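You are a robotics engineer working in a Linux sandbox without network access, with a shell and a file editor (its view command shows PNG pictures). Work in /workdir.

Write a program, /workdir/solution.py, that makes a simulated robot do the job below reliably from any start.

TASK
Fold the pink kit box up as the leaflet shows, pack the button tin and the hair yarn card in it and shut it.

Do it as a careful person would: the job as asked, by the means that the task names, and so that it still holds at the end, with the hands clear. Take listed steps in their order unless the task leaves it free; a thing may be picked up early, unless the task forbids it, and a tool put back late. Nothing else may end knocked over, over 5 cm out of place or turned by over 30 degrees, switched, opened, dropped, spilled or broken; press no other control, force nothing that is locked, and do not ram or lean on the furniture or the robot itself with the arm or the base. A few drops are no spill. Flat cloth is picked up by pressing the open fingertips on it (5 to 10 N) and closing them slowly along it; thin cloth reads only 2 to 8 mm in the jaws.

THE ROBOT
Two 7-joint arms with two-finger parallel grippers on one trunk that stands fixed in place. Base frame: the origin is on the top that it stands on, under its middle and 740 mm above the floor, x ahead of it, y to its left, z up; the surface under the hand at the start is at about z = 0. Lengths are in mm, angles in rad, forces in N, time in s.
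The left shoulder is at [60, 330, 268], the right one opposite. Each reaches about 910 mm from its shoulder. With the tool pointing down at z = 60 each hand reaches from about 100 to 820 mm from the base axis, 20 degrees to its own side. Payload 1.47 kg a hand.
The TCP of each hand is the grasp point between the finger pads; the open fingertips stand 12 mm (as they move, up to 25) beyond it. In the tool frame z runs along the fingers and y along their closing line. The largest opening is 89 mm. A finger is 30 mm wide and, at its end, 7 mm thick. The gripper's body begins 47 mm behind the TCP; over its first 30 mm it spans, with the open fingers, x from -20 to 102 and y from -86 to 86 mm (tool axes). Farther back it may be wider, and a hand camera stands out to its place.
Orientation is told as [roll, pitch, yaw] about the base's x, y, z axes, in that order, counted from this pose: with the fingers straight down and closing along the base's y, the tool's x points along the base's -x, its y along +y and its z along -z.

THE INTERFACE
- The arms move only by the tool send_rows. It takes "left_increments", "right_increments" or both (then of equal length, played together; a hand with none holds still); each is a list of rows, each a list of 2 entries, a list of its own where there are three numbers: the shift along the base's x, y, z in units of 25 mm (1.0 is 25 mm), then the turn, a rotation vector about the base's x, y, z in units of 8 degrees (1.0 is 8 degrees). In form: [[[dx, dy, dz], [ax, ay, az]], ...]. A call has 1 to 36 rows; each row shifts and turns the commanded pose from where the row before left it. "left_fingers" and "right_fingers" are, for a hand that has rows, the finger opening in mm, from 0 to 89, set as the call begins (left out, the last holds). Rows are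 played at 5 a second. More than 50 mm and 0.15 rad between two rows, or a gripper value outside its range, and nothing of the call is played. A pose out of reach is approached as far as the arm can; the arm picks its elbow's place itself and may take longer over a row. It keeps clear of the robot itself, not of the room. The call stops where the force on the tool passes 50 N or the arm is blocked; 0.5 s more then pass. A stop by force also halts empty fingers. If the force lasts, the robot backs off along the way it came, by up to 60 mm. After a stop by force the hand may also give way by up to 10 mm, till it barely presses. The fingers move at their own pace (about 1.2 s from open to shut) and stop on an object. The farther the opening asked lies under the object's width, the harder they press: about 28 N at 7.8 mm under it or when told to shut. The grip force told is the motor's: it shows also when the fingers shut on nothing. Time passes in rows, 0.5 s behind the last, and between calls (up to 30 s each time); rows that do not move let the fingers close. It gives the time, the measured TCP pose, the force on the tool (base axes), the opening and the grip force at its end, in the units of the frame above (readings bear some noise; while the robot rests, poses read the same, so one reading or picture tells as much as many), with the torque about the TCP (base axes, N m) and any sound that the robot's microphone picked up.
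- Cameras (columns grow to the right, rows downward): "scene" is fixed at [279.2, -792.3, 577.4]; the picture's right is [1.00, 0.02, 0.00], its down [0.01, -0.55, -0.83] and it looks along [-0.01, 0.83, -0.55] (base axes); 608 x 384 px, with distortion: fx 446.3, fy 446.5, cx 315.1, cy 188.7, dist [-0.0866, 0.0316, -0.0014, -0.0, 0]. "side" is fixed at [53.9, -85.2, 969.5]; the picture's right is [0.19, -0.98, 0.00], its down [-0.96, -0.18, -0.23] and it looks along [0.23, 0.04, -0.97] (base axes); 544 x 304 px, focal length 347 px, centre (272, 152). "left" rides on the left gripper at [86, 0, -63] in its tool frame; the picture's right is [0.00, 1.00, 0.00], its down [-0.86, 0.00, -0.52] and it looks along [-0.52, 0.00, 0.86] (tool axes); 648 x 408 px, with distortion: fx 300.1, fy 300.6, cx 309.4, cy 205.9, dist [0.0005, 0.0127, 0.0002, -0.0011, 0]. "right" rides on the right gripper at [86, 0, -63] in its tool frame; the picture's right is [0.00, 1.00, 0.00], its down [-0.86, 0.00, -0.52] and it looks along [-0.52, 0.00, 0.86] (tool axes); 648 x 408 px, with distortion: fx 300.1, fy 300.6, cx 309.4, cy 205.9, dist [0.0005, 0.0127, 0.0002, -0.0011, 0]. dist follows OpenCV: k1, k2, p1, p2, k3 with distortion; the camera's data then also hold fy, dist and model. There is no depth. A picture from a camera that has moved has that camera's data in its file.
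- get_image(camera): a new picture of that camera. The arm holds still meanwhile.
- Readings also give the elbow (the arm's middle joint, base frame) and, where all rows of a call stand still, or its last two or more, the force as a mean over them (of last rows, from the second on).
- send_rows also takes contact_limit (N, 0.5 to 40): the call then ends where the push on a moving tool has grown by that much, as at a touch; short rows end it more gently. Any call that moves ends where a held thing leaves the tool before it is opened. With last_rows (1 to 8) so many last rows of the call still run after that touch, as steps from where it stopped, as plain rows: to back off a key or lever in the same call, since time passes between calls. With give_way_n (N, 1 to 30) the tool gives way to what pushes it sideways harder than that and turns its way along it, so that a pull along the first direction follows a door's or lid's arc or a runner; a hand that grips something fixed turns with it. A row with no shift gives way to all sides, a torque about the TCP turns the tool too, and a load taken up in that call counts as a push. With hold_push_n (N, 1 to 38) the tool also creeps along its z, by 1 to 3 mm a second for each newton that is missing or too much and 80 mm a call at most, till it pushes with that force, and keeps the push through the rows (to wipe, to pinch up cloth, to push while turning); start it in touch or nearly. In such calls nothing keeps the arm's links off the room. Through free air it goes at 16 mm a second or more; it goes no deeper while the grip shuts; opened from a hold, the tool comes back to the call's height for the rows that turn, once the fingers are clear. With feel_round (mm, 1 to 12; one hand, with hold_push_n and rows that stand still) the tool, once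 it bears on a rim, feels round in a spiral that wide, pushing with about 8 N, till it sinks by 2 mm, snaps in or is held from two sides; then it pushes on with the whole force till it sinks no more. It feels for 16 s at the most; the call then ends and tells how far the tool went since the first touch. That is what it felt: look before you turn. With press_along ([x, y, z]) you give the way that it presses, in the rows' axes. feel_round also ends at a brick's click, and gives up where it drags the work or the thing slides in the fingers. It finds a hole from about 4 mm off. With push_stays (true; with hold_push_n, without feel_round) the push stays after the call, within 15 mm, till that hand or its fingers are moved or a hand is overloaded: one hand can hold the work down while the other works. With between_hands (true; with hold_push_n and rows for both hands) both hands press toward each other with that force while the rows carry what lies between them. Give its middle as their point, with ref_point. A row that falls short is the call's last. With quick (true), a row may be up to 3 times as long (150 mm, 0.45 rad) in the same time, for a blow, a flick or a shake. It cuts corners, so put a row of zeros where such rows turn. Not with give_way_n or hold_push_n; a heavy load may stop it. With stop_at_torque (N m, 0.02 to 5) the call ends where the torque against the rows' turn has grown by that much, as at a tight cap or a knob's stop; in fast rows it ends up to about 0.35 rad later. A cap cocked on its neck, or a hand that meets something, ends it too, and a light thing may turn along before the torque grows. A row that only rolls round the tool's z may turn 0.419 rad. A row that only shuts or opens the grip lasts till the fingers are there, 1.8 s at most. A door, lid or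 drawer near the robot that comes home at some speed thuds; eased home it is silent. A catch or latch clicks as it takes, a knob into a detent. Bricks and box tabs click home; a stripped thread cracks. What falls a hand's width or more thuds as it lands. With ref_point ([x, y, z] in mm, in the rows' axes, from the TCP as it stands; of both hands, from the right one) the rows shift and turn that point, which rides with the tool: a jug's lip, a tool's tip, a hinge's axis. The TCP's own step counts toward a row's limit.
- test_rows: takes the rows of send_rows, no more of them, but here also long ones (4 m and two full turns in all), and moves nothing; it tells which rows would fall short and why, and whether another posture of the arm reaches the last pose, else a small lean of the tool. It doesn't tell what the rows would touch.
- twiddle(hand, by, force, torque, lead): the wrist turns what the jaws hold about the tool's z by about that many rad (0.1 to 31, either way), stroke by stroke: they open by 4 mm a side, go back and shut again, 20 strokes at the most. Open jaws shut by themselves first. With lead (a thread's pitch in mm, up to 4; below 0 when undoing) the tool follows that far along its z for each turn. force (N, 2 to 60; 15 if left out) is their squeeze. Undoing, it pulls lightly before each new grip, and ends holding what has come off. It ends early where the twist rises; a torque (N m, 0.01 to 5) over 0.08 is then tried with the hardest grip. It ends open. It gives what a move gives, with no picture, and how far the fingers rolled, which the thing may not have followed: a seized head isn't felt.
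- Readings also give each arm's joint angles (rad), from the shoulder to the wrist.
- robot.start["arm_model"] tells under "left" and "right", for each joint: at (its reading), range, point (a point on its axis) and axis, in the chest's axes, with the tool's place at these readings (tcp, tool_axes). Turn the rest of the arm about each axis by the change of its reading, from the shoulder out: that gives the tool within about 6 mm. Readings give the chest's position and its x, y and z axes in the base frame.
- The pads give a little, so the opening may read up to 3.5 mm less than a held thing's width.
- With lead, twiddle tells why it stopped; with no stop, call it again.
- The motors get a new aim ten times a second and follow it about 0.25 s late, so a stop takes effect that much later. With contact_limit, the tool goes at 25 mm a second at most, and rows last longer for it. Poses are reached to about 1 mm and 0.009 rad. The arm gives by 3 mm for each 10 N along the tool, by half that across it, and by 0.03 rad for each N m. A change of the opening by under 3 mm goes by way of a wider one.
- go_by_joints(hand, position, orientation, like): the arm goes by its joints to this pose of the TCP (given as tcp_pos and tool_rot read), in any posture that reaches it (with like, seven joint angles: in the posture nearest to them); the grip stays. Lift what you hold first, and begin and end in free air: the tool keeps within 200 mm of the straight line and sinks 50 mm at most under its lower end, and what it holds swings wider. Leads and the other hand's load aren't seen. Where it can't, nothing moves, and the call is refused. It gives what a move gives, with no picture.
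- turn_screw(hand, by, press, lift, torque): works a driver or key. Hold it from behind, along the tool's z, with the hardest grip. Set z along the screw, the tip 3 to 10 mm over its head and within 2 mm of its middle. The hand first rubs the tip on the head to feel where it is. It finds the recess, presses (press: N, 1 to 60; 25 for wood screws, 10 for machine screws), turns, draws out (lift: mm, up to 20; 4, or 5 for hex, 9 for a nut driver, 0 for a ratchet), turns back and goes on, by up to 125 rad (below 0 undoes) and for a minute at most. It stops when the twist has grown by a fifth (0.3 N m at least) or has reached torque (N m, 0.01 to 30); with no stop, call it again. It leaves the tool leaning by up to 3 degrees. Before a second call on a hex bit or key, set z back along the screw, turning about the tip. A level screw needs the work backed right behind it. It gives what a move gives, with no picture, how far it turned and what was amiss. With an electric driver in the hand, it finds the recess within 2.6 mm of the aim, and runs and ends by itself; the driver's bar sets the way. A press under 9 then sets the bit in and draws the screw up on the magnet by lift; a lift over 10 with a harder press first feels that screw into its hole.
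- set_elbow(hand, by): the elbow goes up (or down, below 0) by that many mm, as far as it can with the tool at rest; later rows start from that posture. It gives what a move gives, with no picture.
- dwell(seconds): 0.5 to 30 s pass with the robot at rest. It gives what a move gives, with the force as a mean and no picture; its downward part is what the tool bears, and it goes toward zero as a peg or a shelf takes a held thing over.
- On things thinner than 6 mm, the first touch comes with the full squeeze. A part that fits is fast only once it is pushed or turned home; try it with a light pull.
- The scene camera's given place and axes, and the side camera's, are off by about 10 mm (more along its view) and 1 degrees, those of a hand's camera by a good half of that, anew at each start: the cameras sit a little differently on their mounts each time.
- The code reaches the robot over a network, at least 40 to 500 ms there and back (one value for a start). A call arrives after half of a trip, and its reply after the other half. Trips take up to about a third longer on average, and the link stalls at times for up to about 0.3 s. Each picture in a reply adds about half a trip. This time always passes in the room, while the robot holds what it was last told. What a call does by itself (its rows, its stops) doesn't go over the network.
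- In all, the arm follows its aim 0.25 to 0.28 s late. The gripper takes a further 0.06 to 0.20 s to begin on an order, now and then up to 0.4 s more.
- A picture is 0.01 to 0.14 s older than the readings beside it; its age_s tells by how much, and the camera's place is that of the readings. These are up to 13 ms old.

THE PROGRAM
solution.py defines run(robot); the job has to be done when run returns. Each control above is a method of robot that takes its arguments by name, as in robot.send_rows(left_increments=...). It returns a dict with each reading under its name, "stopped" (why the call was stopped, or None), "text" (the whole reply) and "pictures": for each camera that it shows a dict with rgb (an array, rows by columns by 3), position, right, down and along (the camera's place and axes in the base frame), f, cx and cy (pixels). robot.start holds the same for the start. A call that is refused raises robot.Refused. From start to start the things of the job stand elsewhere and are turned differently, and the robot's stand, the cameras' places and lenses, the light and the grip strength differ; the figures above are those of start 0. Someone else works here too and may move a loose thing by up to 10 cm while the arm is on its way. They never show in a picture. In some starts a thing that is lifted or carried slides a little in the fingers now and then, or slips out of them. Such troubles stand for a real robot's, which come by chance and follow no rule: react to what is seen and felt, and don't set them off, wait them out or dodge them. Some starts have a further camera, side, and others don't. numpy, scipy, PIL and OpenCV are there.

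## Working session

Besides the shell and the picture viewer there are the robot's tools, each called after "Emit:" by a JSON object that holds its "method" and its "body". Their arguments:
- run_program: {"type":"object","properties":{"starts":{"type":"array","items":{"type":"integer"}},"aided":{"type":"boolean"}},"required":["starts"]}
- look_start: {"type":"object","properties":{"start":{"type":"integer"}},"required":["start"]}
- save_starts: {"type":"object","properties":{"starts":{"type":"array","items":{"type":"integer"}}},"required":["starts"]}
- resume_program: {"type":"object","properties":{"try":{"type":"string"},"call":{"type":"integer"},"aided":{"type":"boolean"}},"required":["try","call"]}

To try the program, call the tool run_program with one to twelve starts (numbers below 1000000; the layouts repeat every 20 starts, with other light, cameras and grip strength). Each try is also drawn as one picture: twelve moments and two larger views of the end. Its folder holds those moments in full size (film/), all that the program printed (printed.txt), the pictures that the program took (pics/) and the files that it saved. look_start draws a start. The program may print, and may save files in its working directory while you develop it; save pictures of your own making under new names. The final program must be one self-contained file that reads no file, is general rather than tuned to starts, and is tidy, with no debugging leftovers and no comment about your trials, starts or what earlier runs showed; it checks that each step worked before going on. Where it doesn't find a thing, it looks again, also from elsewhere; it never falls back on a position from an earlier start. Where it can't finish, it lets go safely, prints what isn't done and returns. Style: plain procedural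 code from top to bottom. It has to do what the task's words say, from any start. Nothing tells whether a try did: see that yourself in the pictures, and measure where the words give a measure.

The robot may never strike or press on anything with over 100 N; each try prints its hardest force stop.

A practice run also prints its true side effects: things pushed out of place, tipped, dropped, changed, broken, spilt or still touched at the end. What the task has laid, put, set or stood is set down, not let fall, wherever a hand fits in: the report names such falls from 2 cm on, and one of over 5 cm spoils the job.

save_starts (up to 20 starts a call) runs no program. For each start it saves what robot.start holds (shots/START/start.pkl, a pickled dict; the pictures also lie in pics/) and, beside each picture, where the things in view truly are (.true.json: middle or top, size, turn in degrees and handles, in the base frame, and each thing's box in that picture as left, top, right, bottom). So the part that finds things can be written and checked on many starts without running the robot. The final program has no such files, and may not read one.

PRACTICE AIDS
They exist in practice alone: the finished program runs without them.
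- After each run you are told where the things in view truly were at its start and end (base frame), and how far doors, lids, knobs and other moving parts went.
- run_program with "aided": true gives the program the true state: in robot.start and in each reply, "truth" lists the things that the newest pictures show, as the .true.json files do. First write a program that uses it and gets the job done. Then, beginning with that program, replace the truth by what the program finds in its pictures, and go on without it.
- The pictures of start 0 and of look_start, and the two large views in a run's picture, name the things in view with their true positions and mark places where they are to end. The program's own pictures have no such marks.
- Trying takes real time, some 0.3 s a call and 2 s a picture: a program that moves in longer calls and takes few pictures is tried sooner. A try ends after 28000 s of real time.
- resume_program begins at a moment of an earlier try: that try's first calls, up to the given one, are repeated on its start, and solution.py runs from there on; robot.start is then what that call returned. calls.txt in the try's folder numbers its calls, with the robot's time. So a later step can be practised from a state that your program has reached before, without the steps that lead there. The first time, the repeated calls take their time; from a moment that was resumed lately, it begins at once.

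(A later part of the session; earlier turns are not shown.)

```bash
cd /workdir; ls; wc -l dev/*.py; cat mk.sh; cat last.sh
```

```text
__pycache__
dev
last.sh
layouts.py
mk.sh
montage.py
off.py
old
pics
rect.py
runs
shots
solution.py
start0
v
   17 dev/c1.py
  193 dev/dbg.py
   29 dev/e1.py
   38 dev/e2.py
   23 dev/e3.py
   23 dev/e4.py
   32 dev/e5.py
   27 dev/e6.py
   20 dev/e7.py
   28 dev/e8.py
  213 dev/fold.py
  514 dev/job.py
  195 dev/lib.py
  126 dev/look.py
   34 dev/m1.py
    9 dev/m2.py
    9 dev/m3.py
   28 dev/m4.py
   24 dev/m5.py
   41 dev/m6.py
  215 dev/see.py
 1838 total
#!/bin/bash
# mk.sh [run stage] : dev build (optionally resuming at a stage); env STOP=n ; mk.sh final : clean build
cd /workdir
cat dev/lib.py dev/see.py dev/look.py dev/job.py > solution.py
if [ "$1" != final ]; then
  cat dev/dbg.py >> solution.py
  [ -n "$STOP" ] && echo "STOP_AFTER = $STOP" >> solution.py
  [ -n "$2" ] && python3 -c "
import pickle,glob
b=open(glob.glob('runs/$1*/stage$2.pkl')[0],'rb').read();open('solution.py','a').write('RESUME = %r\n'%b);print('resume at call',pickle.loads(b)[1])"
  [ -n "$EXTRA" ] && cat $EXTRA >> solution.py
fi
python3 -m py_compile solution.py
#!/bin/bash
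# last.sh [runprefix] : summary lines of logs
p=${1:-$(ls /workdir/runs | tail -1 | cut -c1-3)}
for d in /workdir/runs/$p*; do echo "== $(basename $d)"; grep -E "${PAT:-STAGE|FIT|SPOT|PRINT|STOP|NEAR|POSTURE|heard|Error}" $d/log.txt | cut -c1-${W:-190}; done
```

```bash
cd /workdir; cat dev/lib.py dev/see.py
```

```text
"""Folds the pink kit box from its flat blank, packs the button tin and the hair yarn card, and shuts the lid.

Lengths are in mm and angles in degrees. The box frame has its origin under the middle of the base panel, +Y towards
the front wall, -Y towards the lid and +X towards the far side. A place of the box is (x, y, yaw) in the base frame.
A pose of a hand is (x, y, z, yaw, lean towards x, lean towards y) in the base frame.
"""
import cv2
import numpy as np
from scipy.ndimage import map_coordinates
from scipy.spatial.transform import Rotation

HANDS = ("left", "right")
DOWN = np.diag([-1.0, 1.0, -1.0])
UP = np.array([0.0, 0.0, 1.0])
ORIGIN = np.zeros(3)
MID_YAW = {"left": 145.0, "right": -145.0}
HOME = {"left": (480, 240, 265), "right": (500, -400, 265)}
HEEL, TOE = (-15, 0), (15, 0)  # the ends of the fingertips' edge, away from the hand's camera and towards it

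S = {}  # what is known: the last reply, the hands' aims, the camera mounts, the box's place and its folds


class Setback(Exception):
    """An attempt has failed and may be made again."""


class Stuck(Exception):
    """A step cannot be finished."""


# ---------------------------------------------------------------- Frames and readings

def vec(*values):
    return np.array(values, float)


def turn(rotvec):
    return Rotation.from_rotvec(np.radians(rotvec)).as_matrix()


def rz(angle):
    return turn([0, 0, angle])


def to_base(point, box=None):
    box = S["box"] if box is None else box
    return np.asarray(point, float) @ rz(box[2]).T + vec(box[0], box[1], 0)


def to_box(point, box=None):
    box = S["box"] if box is None else box
    return (np.asarray(point, float) - vec(box[0], box[1], 0)) @ rz(box[2])


def axes(pose):
    return turn([-pose[5], pose[4], 0]) @ rz(pose[3]) @ DOWN


def within_wrist(yaw, hand):
    return (yaw - MID_YAW[hand] + 180) % 360 - 180 + MID_YAW[hand]


def measured(hand):
    R = Rotation.from_euler("xyz", S["last"][hand + "_tool_rot"]).as_matrix()
    side = np.hypot(R[0, 2], R[1, 2])
    lean = R[:2, 2] / max(side, 1e-9) * np.degrees(np.arctan2(side, R[2, 2]))
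    flat = turn([lean[1], -lean[0], 0]) @ R
    return vec(*S["last"][hand + "_tcp_pos"], within_wrist(np.degrees(np.arctan2(flat[1, 0], flat[0, 0])), hand), *lean)


def width(hand):
    return S["last"][hand + "_grip_width"]


def tip_length(opening):
    """How far the fingertips stand beyond the TCP; they swing on links."""
    return np.sqrt(55.0 ** 2 - (opening / 2 - 9.0) ** 2) - 29.9


def tip(hand, offset=(0, 0)):
    """Where the fingertips are, in the box frame."""
    pose = measured(hand)
    return to_box(pose[:3] + axes(pose) @ vec(*offset, tip_length(width(hand))))


def force(hand):
    """The force on a hand, in the box frame."""
    return np.array(S["last"].get(hand + "_mean force", S["last"][hand + "_wrist_force"])) @ rz(S["box"][2])


def heading(direction, hand):
    """The yaw, in the box frame, that puts a hand's camera on the given side of its fingers."""
    return within_wrist(np.degrees(np.arctan2(-direction[1], -direction[0])) + S["box"][2], hand) - S["box"][2]


def at(point, yaw=0, lean=(0, 0), opening=0, offset=(0, 0), box=None):
    """The pose that puts the fingertips, or a point offset from them in the tool's x and y, at a point of the box frame."""
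    box = S["box"] if box is None else box
    pose = vec(0, 0, 0, yaw + box[2], *(rz(box[2])[:2, :2] @ lean))
    pose[:3] = to_base(point, box) - axes(pose) @ vec(*offset, tip_length(opening))
    return pose


def shifted(pose, shift):
    return pose + vec(*(rz(S["box"][2]) @ shift), 0, 0, 0)


def polar(hinge, radius, angle, behind=0.0):
    """(Y, z) of a point on or behind a panel that is folded up by an angle from lying towards -Y."""
    a = np.radians(angle)
    return hinge[0] - radius * np.cos(a) - behind * np.sin(a), hinge[1] + radius * np.sin(a) - behind * np.cos(a)


# ---------------------------------------------------------------- Moving

def move(hand, path, step=40, swing=8, rest=0, opening=None, may_stop=False, **options):
    """Plays straight legs through the poses, on from the hand's last aim. Tells whether it came to the end."""
    poses = [S["aim"][hand]]
    for goal in path if isinstance(path, list) else [path]:
        leg = goal - poses[-1]
        rows = max(1, int(np.ceil(max(np.linalg.norm(leg[:3]) / step, (abs(leg[3]) + np.hypot(*leg[4:])) / swing))))
        poses += list(np.linspace(poses[-1], goal, rows + 1)[1:])
    poses += poses[-1:] * rest
    if opening is not None:
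        options[hand + "_fingers"] = float(opening)
    for first in range(0, len(poses) - 1, 36):
        part = poses[first:first + 37]
        options[hand + "_increments"] = [
            [((b - a)[:3] / 25).tolist(), (np.degrees(Rotation.from_matrix(axes(b) @ axes(a).T).as_rotvec()) / 8).tolist()]
            for a, b in zip(part, part[1:])]
        reply = S["last"] = S["robot"].send_rows(**options)
        S["aim"][hand] = part[-1]
        if reply["stopped"] or "short by" in reply["text"]:
            S["aim"][hand] = measured(hand)
            if not may_stop:
                raise Setback(f"the {hand} hand was stopped: {reply['stopped'] or 'out of reach'}")
            return False
    return True


def go(hand, path, **options):
    """A move that is counted from the measured pose."""
    S["aim"][hand] = measured(hand)
    return move(hand, path, **options)


def nudge(hand, shift, step=4, rest=2, **options):
    return move(hand, shifted(S["aim"][hand], shift), step=step, rest=rest, **options)


def grip(hand, opening):
    move(hand, S["aim"][hand], opening=opening, may_stop=True)


def press(hand, newtons):
    """Sinks in small steps till the fingertips bear on what is under them."""
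    for _ in range(14):
        lack = newtons - force(hand)[2]
        if lack < 0.15 * newtons:
            return
        nudge(hand, -UP * np.clip(lack * 0.22, 0.8, 3.0))
    raise Setback("nothing is felt under the fingers")


def lower(hand, pose):
    """Comes down to a pose that should be free, and stops at a touch."""
    go(hand, pose, step=5, contact_limit=8)


def rise(hand, height):
    pose = measured(hand)
    if tip(hand)[2] < height - 3:
        go(hand, shifted(pose, UP * (height - tip(hand)[2])), step=25, may_stop=True)


def go_home(hand, yaw=None):
    """Up and out to the hand's own side of the table, where it has room to turn."""
    pose = measured(hand)
    up = pose + vec(0, 0, max(0.0, 150 - pose[2]), 0, 0, 0)
    home = vec(*HOME[hand], pose[3], 0, 0)
    turned = home if yaw is None else vec(*HOME[hand], yaw, 0, 0)
    if np.linalg.norm(turned - pose) > 12:
        go(hand, [up, home, turned], may_stop=True)
    if S["last"][hand + "_elbow"][2] < 490:
        S["last"] = S["robot"].set_elbow(hand=hand, by=200)


def hover(hand, pose, height=110, opening=0):
    """Comes to rest over a pose, with the fingertips at about the given height."""
    if abs(pose[3] - measured(hand)[3]) > 45:
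        go_home(hand, pose[3])
    start, over = measured(hand), pose.copy()
    over[2] = height + 24
    start[2] = max(start[2], over[2])
    go(hand, [start, over], rest=2, opening=opening)


# ---------------------------------------------------------------- Seeing the box

def mirrored(points):
    return [(-x, y) for x, y in points[::-1]]


def both(points):
    return points + mirrored(points)


# The blank lying flat: for each panel its parent, a point of its crease, the way out from the crease, its outline.
PANELS = {
    "base": (None, (0, 0), (0, 1), both([(76.6, -76.7), (76.6, 76.7)])),
    "front wall": ("base", (0, 76.7), (0, 1), both([(78, 76.7), (78, 123.6)])),
    "wall top": ("front wall", (0, 123.6), (0, 1), both([(74.5, 123.6), (74.5, 130.5)])),
    "inner wall": ("wall top", (0, 130.5), (0, 1), both([(74.3, 130.5), (71, 174.5), (61, 174.5), (58, 177), (27.5, 177), (25, 174.5)])),
    "back wall": ("base", (0, -76.7), (0, -1), both([(76.5, -123.7), (76.5, -76.7)])),
    "lid": ("back wall", (0, -123.7), (0, -1), both([(71.9, -266.7), (71.9, -123.7)])),
    "flap": ("lid", (0, -266.7), (0, -1), both([(55, -304.5), (66, -266.7)])),
}
for end, sign, flip in (("far", 1, list), ("near", -1, mirrored)):
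    PANELS[end + " side"] = ("base", (76.6 * sign, 0), (sign, 0), flip([(76.6, -73.3), (124, -73.3), (124, 73.3), (76.6, 73.3)]))
    PANELS[end + " front ear"] = (end + " side", (0, 73.3), (0, 1), flip([(81, 73.3), (122.2, 73.3), (122.2, 113), (112.6, 132), (81, 132)]))
    PANELS[end + " back ear"] = (end + " side", (0, -73.3), (0, -1), flip([(79.5, -127.2), (112.5, -127.2), (121.7, -108), (121.7, -73.3), (79.5, -73.3)]))
    PANELS[end + " wing"] = ("lid", (71.9 * sign, 0), (sign, 0), flip([(71.9, -259), (110.5, -244), (110.5, -172), (103.5, -158), (96.5, -146.5), (85.5, -135.5), (78.5, -131.5), (71.9, -130)]))
CARD = 3.0


def placed(box, folds):
    """Rotation and shift that take each panel from the flat blank to its place in the base frame."""
    frames = {None: (rz(box[2]), vec(box[0], box[1], 0))}
    for name, (parent, crease, out, _) in PANELS.items():
        R, t = frames[parent]
        if folds.get(name):
            bend, crease = turn(np.cross((*out, 0), UP) * folds[name]), vec(*crease, CARD / 2)
            R, t = R @ bend, t + R @ (crease - bend @ crease)
        frames[name] = R, t
    return frames


def eye(view, mounts=None):
    """Place and axes of a view's camera, with the error of its mount taken out."""
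    mount = (mounts or S["mount"])[view["hand"]]
    R = np.array([view["right"], view["down"], view["along"]], float)
    return view["position"] + mount[:3] @ R, turn(mount[3:]) @ R


def project(view, points, mounts=None):
    place, R = eye(view, mounts)
    p = (points - place) @ R.T
    x, y = (np.clip(p[..., k] / np.maximum(p[..., 2], 5), -2, 2) for k in (0, 1))
    k1, k2, p1, p2, k3 = view.get("dist", np.zeros(5))
    r = np.minimum(x * x + y * y, 2.2)
    gain = 1 + r * (k1 + r * (k2 + r * k3))
    u = x * gain + 2 * p1 * x * y + p2 * (r + 2 * x * x)
    v = y * gain + 2 * p2 * x * y + p1 * (r + 2 * y * y)
    return np.stack([view["f"] * u + view["cx"], view.get("fy", view["f"]) * v + view["cy"]], -1)


def sample(image, pixels):
    """Values of an image at pixels, and 0 outside it."""
    flat = pixels.reshape(-1, 2)
    return map_coordinates(image, [flat[:, 1], flat[:, 0]], order=1, cval=0).reshape(pixels.shape[:-1])


def tinted(view):
    """Adds maps of how pink, how orange and how grey each pixel is, and of bare table, judged against the wood."""
    smooth = cv2.GaussianBlur(view["rgb"].astype(np.float32), (0, 0), 0.8)
    logs = np.log(smooth + 3)
    tint = logs[..., [0, 2]] - logs[..., 1:2]
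    wood = vec(0.22, -0.36)
    for _ in range(4):
        alike = (abs(tint - wood) < (0.1, 0.14)).all(-1)
        wood = np.median(tint[alike], 0) if alike.sum() > 500 else wood
    red, blue = np.moveaxis(tint - wood, -1, 0)
    rosy, blue = 2.74 * red + 1.52 * blue, blue / 0.35
    view["light"] = smooth.mean(-1)
    view["pink"] = np.clip(np.minimum(rosy, blue), 0, 1).astype(np.float32)
    view["wood"] = ((abs(blue) < 0.38) & (rosy < 0.8) & (rosy > -0.4)).astype(np.float32)
    view["orange"] = ((blue < -0.9) & (red > 0.25)).astype(np.float32)
    view["grey"] = ((blue > 0.4) & (rosy < 0.45)).astype(np.float32)
    return view


def faces(view, box, folds):
    """For each panel: its name, the corners of its face towards the camera on the flat blank, and its frame."""
    frames, camera = placed(box, folds), eye(view)[0]
    for name, (_, _, _, corners) in PANELS.items():
        R, t = frames[name]
        yield name, np.array([(*c, CARD * ((camera - t) @ R[:, 2] > CARD / 2)) for c in corners]), R, t


def cover(view, box, folds):
    """The pixels of a view that the card would cover."""
    mask = np.zeros(view["pink"].shape, np.uint8)
    for _, corners, R, t in faces(view, box, folds):
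        ring = np.linspace(corners, np.roll(corners, -1, 0), 5, axis=1).reshape(-1, 3)
        cv2.fillPoly(mask, [np.round(project(view, ring @ R.T + t)).astype(np.int32)], 1)
    return mask.astype(np.float32)


def outline(view, box, folds):
    """Points along the card's silhouette: their panels, their places on the flat blank, pixels and outward normals."""
    names, points, spots = [], [], []
    for name, corners, R, t in faces(view, box, folds):
        for a, b in zip(corners, np.roll(corners, -1, 0)):
            length = np.linalg.norm(b - a)
            along = (b - a) / length
            row = a + along * np.arange(4 + (length - 8) % 4 / 2, length - 3.9, 4)[:, None]
            names += [name] * len(row)
            points.append(row)
            spots.append((row[:, None] + np.array([ORIGIN, along, (along[1], -along[0], 0)])) @ R.T + t)
    pixels, ahead, outside = np.moveaxis(project(view, np.concatenate(spots)), 1, 0)
    normals = (ahead - pixels)[:, ::-1] * (1, -1)
    normals *= np.sign(((outside - pixels) * normals).sum(1))[:, None] / (np.linalg.norm(normals, axis=1)[:, None] + 1e-9)
    mask = cover(view, box, folds)
    keep = (sample(mask, pixels - 3 * normals) > 0.9) & (sample(np.ones_like(mask), pixels + 8 * normals) > 0)
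    for away in (2.5, 5, 8, 12):
        keep &= sample(mask, pixels + away * normals) < 0.1
    return np.array(names)[keep], np.concatenate(points)[keep], pixels[keep], normals[keep]


def match(view, box, folds, span):
    """Looks across the silhouette, within a span of pixels, for where pink gives way to the table."""
    names, points, pixels, normals = outline(view, box, folds)
    steps = np.arange(-span - 8, span + 8.1, 0.5)
    across = pixels[:, None] + normals[:, None] * steps[:, None]
    pink, wood = sample(view["pink"], across), sample(view["wood"], across)
    k = np.arange(16, len(steps) - 16)
    crossing = (pink[:, k] >= 0.5) & (pink[:, k + 1] < 0.5) & (pink[:, k - 5] > 0.7) & (wood[:, k + 8] + wood[:, k + 14] > 0.9)
    best = k[np.where(crossing, abs(steps[k]), 1e3).argmin(1)]
    rows, found = np.arange(len(best)), crossing.any(1)
    before, after = pink[rows, best], pink[rows, best + 1]
    edge = pixels + normals * (steps[best] + 0.5 * (before - 0.5) / np.maximum(before - after, 1e-3))[:, None]
    middle = len(steps) // 2
    wrong = ~found & ((wood[:, middle - 8] > 0.5) | (pink[:, middle + 10] > 0.7))
    return names[found], points[found], edge[found], normals[found], wrong.sum()


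def fit(views, box, folds, loose=(), calibrate=False, spans=(20, 10, 5, 3, 3)):
    """Fits the box's place, the loose creases and, to calibrate, the camera mounts to the silhouettes."""
    hands = sorted({v["hand"] for v in views}) if calibrate else []
    x = np.concatenate([box, [0], [folds.get(n, 0) for n in loose], *[S["mount"][h] for h in hands]])
    spread = np.concatenate([[200, 200, 60, 0.5], [30] * len(loose), *[[6, 6, 6, 0.7, 0.7, 0.7]] * len(hands)])
    prior = x * (np.arange(len(x)) < 4 + len(loose))

    def unpack(x):
        mounts = {**S["mount"], **dict(zip(hands, x[4 + len(loose):].reshape(-1, 6)))}
        return x[:3], {**folds, **dict(zip(loose, x[4:]))}, mounts

    def misfit(x):
        box, folds, mounts = unpack(x)
        frames, gaps = placed(box, folds), []
        for view, (names, points, edge, normals, _) in zip(views, matches):
            R, t = (np.array([frames[n][k] for n in names]).reshape(-1, *shape) for k, shape in enumerate(((3, 3), (3,))))
            gaps.append(((edge - project(view, np.einsum("nij,nj->ni", R, points) + t, mounts)) * normals).sum(1) - x[3])
        return np.concatenate(gaps)

    for span in spans:
        box, bent, S["mount"] = unpack(x)
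        matches = [match(view, box, bent, span) for view in views]
        gaps = misfit(x)
        J = np.array([(gaps - misfit(x + 0.01 * e)) / 0.01 for e in np.eye(len(x))]).T
        step = np.zeros(len(x))
        for _ in range(6):
            weight = 1 / (1 + ((gaps - J @ step) / (0.25 * span)) ** 2) ** 2
            normal = (J.T * weight) @ J + np.diag(spread ** -2.0)
            step = np.linalg.solve(normal, (J.T * weight) @ gaps + (prior - x) / spread ** 2)
        x = x + step
    box, bent, S["mount"] = unpack(x)
    good = (abs(misfit(x)) < 1.8).sum()
    doubt = np.sqrt(np.diag(np.linalg.inv(normal)))
    return {"box": box, "folds": bent, "agree": good / max(1, len(gaps) + sum(m[4] for m in matches)), "points": good,
            "doubt": max(doubt[0], doubt[1], 2 * doubt[2]), "fold doubt": dict(zip(loose, doubt[4:])), "bias": x[3], "rms": np.median(abs(misfit(x))) if good else 9}


def search(views, around, distance, angle):
    """The place of the box, near a given one, at which the card best covers the pink of the views."""
    cell, level = 6, 20
    low = vec(around[0] - distance - 420, around[1] - distance - 420, 0)
    side = 2 * (distance + 420) // cell + 1
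    room = np.moveaxis(np.mgrid[:side, :side, :11], 0, -1) * (cell, cell, level) + low
    votes = sum(sample(cv2.GaussianBlur(v["pink"] - v["wood"], (0, 0), 3), project(v, room)) for v in views)
    frames, inside, plan = placed(ORIGIN, S["folds"]), [], np.zeros((81, 81), np.uint8)
    for name, (_, _, _, corners) in PANELS.items():
        R, t = frames[name]
        corners = np.array([(*c, CARD) for c in corners]) @ R.T + t
        inside += [corners.mean(0) + k * (corners - corners.mean(0)) for k in (0.4, 0.8)]
        cv2.fillPoly(plan, [np.round(corners[:, 1::-1] / 10 + 40).astype(np.int32)], 1)
    gap = cv2.distanceTransform(1 - plan, cv2.DIST_L2, 3)
    outside = np.argwhere(((gap > 2) & (gap < 3.5))[..., None]) * 10 - (400, 400, 0)
    shifts = np.mgrid[-distance:distance + 1:2 * cell, -distance:distance + 1:2 * cell, :1].reshape(3, -1).T + (*around[:2], 0)
    best = []
    for yaw in around[2] + np.arange(-angle, angle + 1, 5):
        score = 0
        for sign, points in ((1, np.concatenate(inside)), (-1, outside)):
            index = np.round((shifts[:, None] + points @ rz(yaw).T - low) / (cell, cell, level)).astype(int)
            score = score + sign * votes[index[..., 0], index[..., 1], index[..., 2].clip(0, 10)].mean(1)
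        best.append((score.max(), *shifts[score.argmax(), :2], yaw))
    return vec(*max(best)[1:])


def rough_folds(views, box, folds, loose):
    """For each loose crease, the angle at which the card best covers the pink of the views."""
    def score(trial):
        return sum((cover(v, box, trial) * (v["pink"] - v["wood"])).sum() for v in views)

    for name in loose:
        trials = [{**folds, name: angle} for angle in range(0, 101, 10)]
        best = max(trials, key=score)
        if score(best) > score(folds) + 150:
            folds = best
    return folds
```

```bash
cd /workdir; cat dev/look.py
```

```text
# ---------------------------------------------------------------- Seeing the tin and the yarn card

TIN, YARN = "button tin", "hair yarn card"
CELL = 2
TABLE = np.moveaxis(np.mgrid[100:721:CELL, -480:361:CELL], 0, -1).astype(float)


def plan(view, image, height):
    """A map of a view, laid out on a level plane over the table."""
    return sample(image, project(view, np.dstack([TABLE, np.full(TABLE.shape[:2], height)])))


def spot_tin(view):
    """Places (x, y, yaw) of bright grey discs as large as the tin."""
    bright = view["light"] > 0.4 * np.median(view["light"])
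    grey = plan(view, view["grey"] * bright, 11).astype(np.float32)
    other = plan(view, (1 - view["grey"]) * np.ones_like(view["pink"]), 11).astype(np.float32)
    radius = np.hypot(*np.mgrid[-20:21, -20:21]) * CELL
    disc, ring = ((m / m.sum()).astype(np.float32) for m in (radius < 21, (radius > 33) & (radius < 40)))
    score = cv2.filter2D(grey, -1, disc) * cv2.filter2D(other, -1, ring)
    score *= TABLE[..., 0] > 190
    if score.max() < 0.62:
        return []
    middle = TABLE[np.unravel_index(score.argmax(), score.shape)]
    for _ in range(3):
        weight = grey * (np.linalg.norm(TABLE - middle, axis=2) < 31)
        middle = (TABLE * weight[..., None]).sum((0, 1)) / weight.sum()
    return [vec(*middle, 0)]


def spot_yarn(view):
    """Places (x, y, yaw of the long side) of orange oblongs as large as the yarn on its card."""
    orange = cv2.morphologyEx((plan(view, view["orange"], 11) > 0.5).astype(np.uint8), cv2.MORPH_OPEN, np.ones((3, 3)))
    count, labels = cv2.connectedComponents(orange)
    places = []
    for k in range(1, count):
        points = TABLE[labels == k]
        middle, (length, breadth), yaw = cv2.minAreaRect(points.astype(np.float32))
        if length < breadth:
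            length, breadth, yaw = breadth, length, yaw + 90
        if 50 < length < 90 and 16 < breadth < 62 and len(points) * CELL ** 2 > 0.75 * length * breadth:
            places.append(vec(*middle, yaw))
    return places


def spot(name, view, near=None):
    """The place of the tin or the yarn card in a view, or None."""
    places = (spot_tin if name == TIN else spot_yarn)(view)
    near = vec(420, -60) if near is None else near[:2]
    return min(places, key=lambda p: np.linalg.norm(p[:2] - near), default=None)


# ---------------------------------------------------------------- Looking

def picture(hand):
    return tinted({**S["robot"].get_image(camera=hand)["pictures"][hand], "hand": hand})


def look_down(x, y, height=190, hand="left"):
    """A picture straight down from over a point of the table."""
    hover(hand, at((np.clip(x + 30, 270, 500), y, height), 0, (31, 0), box=ORIGIN), height)
    return picture(hand)


def sure(seen):
    return seen["agree"] > 0.75 and seen["doubt"] < 1.0 and seen["points"] > 40


def calibrate():
    """Finds the blank, and from views of it all round how each hand's camera really sits on its mount."""
    for _ in range(3):
        go_home("right")
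        views = [look_down(290, 20, 230), look_down(290, -150, 230)]
        box = search(views, vec(270, -70, 0), 204, 180)
        middle = np.clip(to_base((0, -50, 0), box), (270, -130, 120), (330, 0, 120))
        for hand, way in (("left", 1), ("right", -1)):
            if hand == "right":
                views.append(look_down(290, -90, 230, hand))
            for yaw in way * np.arange(0, 271, 90):
                go(hand, at(middle + rz(yaw) @ (-50, 0, 0), yaw, box=ORIGIN), rest=2)
                views.append(picture(hand))
            go_home(hand)
        S["mount"] = {hand: np.zeros(6) for hand in HANDS}
        seen = fit(views, box, {}, calibrate=True, spans=(24, 16, 10, 5, 3, 3))
        if sure(seen) and all(fit([view], seen["box"], {}, spans=(3,))["agree"] > 0.6 for view in views):
            S["box"] = seen["box"]
            return
    raise Stuck("the blank is not found")


def inspect(*loose, over=(0, -30)):
    """Looks down on the box and measures its place and the given creases; looks from elsewhere if it has to."""
    go_home("right")
    views = []
    for shift, height in (((0, 0), 190), ((40, -70), 250), ((40, 90), 250), ((90, 0), 250)):
        views.append(look_down(*(to_base((*over, 0))[:2] + shift), height))
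        box = S["box"]
        for _ in range(2):
            seen = fit(views[-1:], box, rough_folds(views[-1:], box, S["folds"], loose), loose)
            if sure(seen):
                S["box"], S["folds"] = seen["box"], seen["folds"]
                return views[-1]
            box = search(views[-2:], S["box"], 132, 45)
    raise Stuck("the box is not seen as it should be")


def confirm(hand):
    """Checks from close by, with the hand that is about to touch it, that the box is still in its place."""
    seen = fit([picture(hand)], S["box"], S["folds"], spans=(12, 6, 3, 3))
    if not sure(seen) or np.linalg.norm(seen["box"] - S["box"]) > 12:
        raise Setback("the box is not where it was seen")
    S["box"] = seen["box"]


def find(name):
    """Looks for the tin or the yarn card, first where it was last seen."""
    go_home("right")
    last = S["things"].get(name)
    for x, y in ([] if last is None else [last[:2]]) + [(430, 20), (430, -170), (430, 150), (300, -100), (300, 100)]:
        place = spot(name, look_down(x - 30, y, 230), last)
        if place is not None:
            S["things"][name] = place
            return place
    raise Stuck(f"the {name} is not found")
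```

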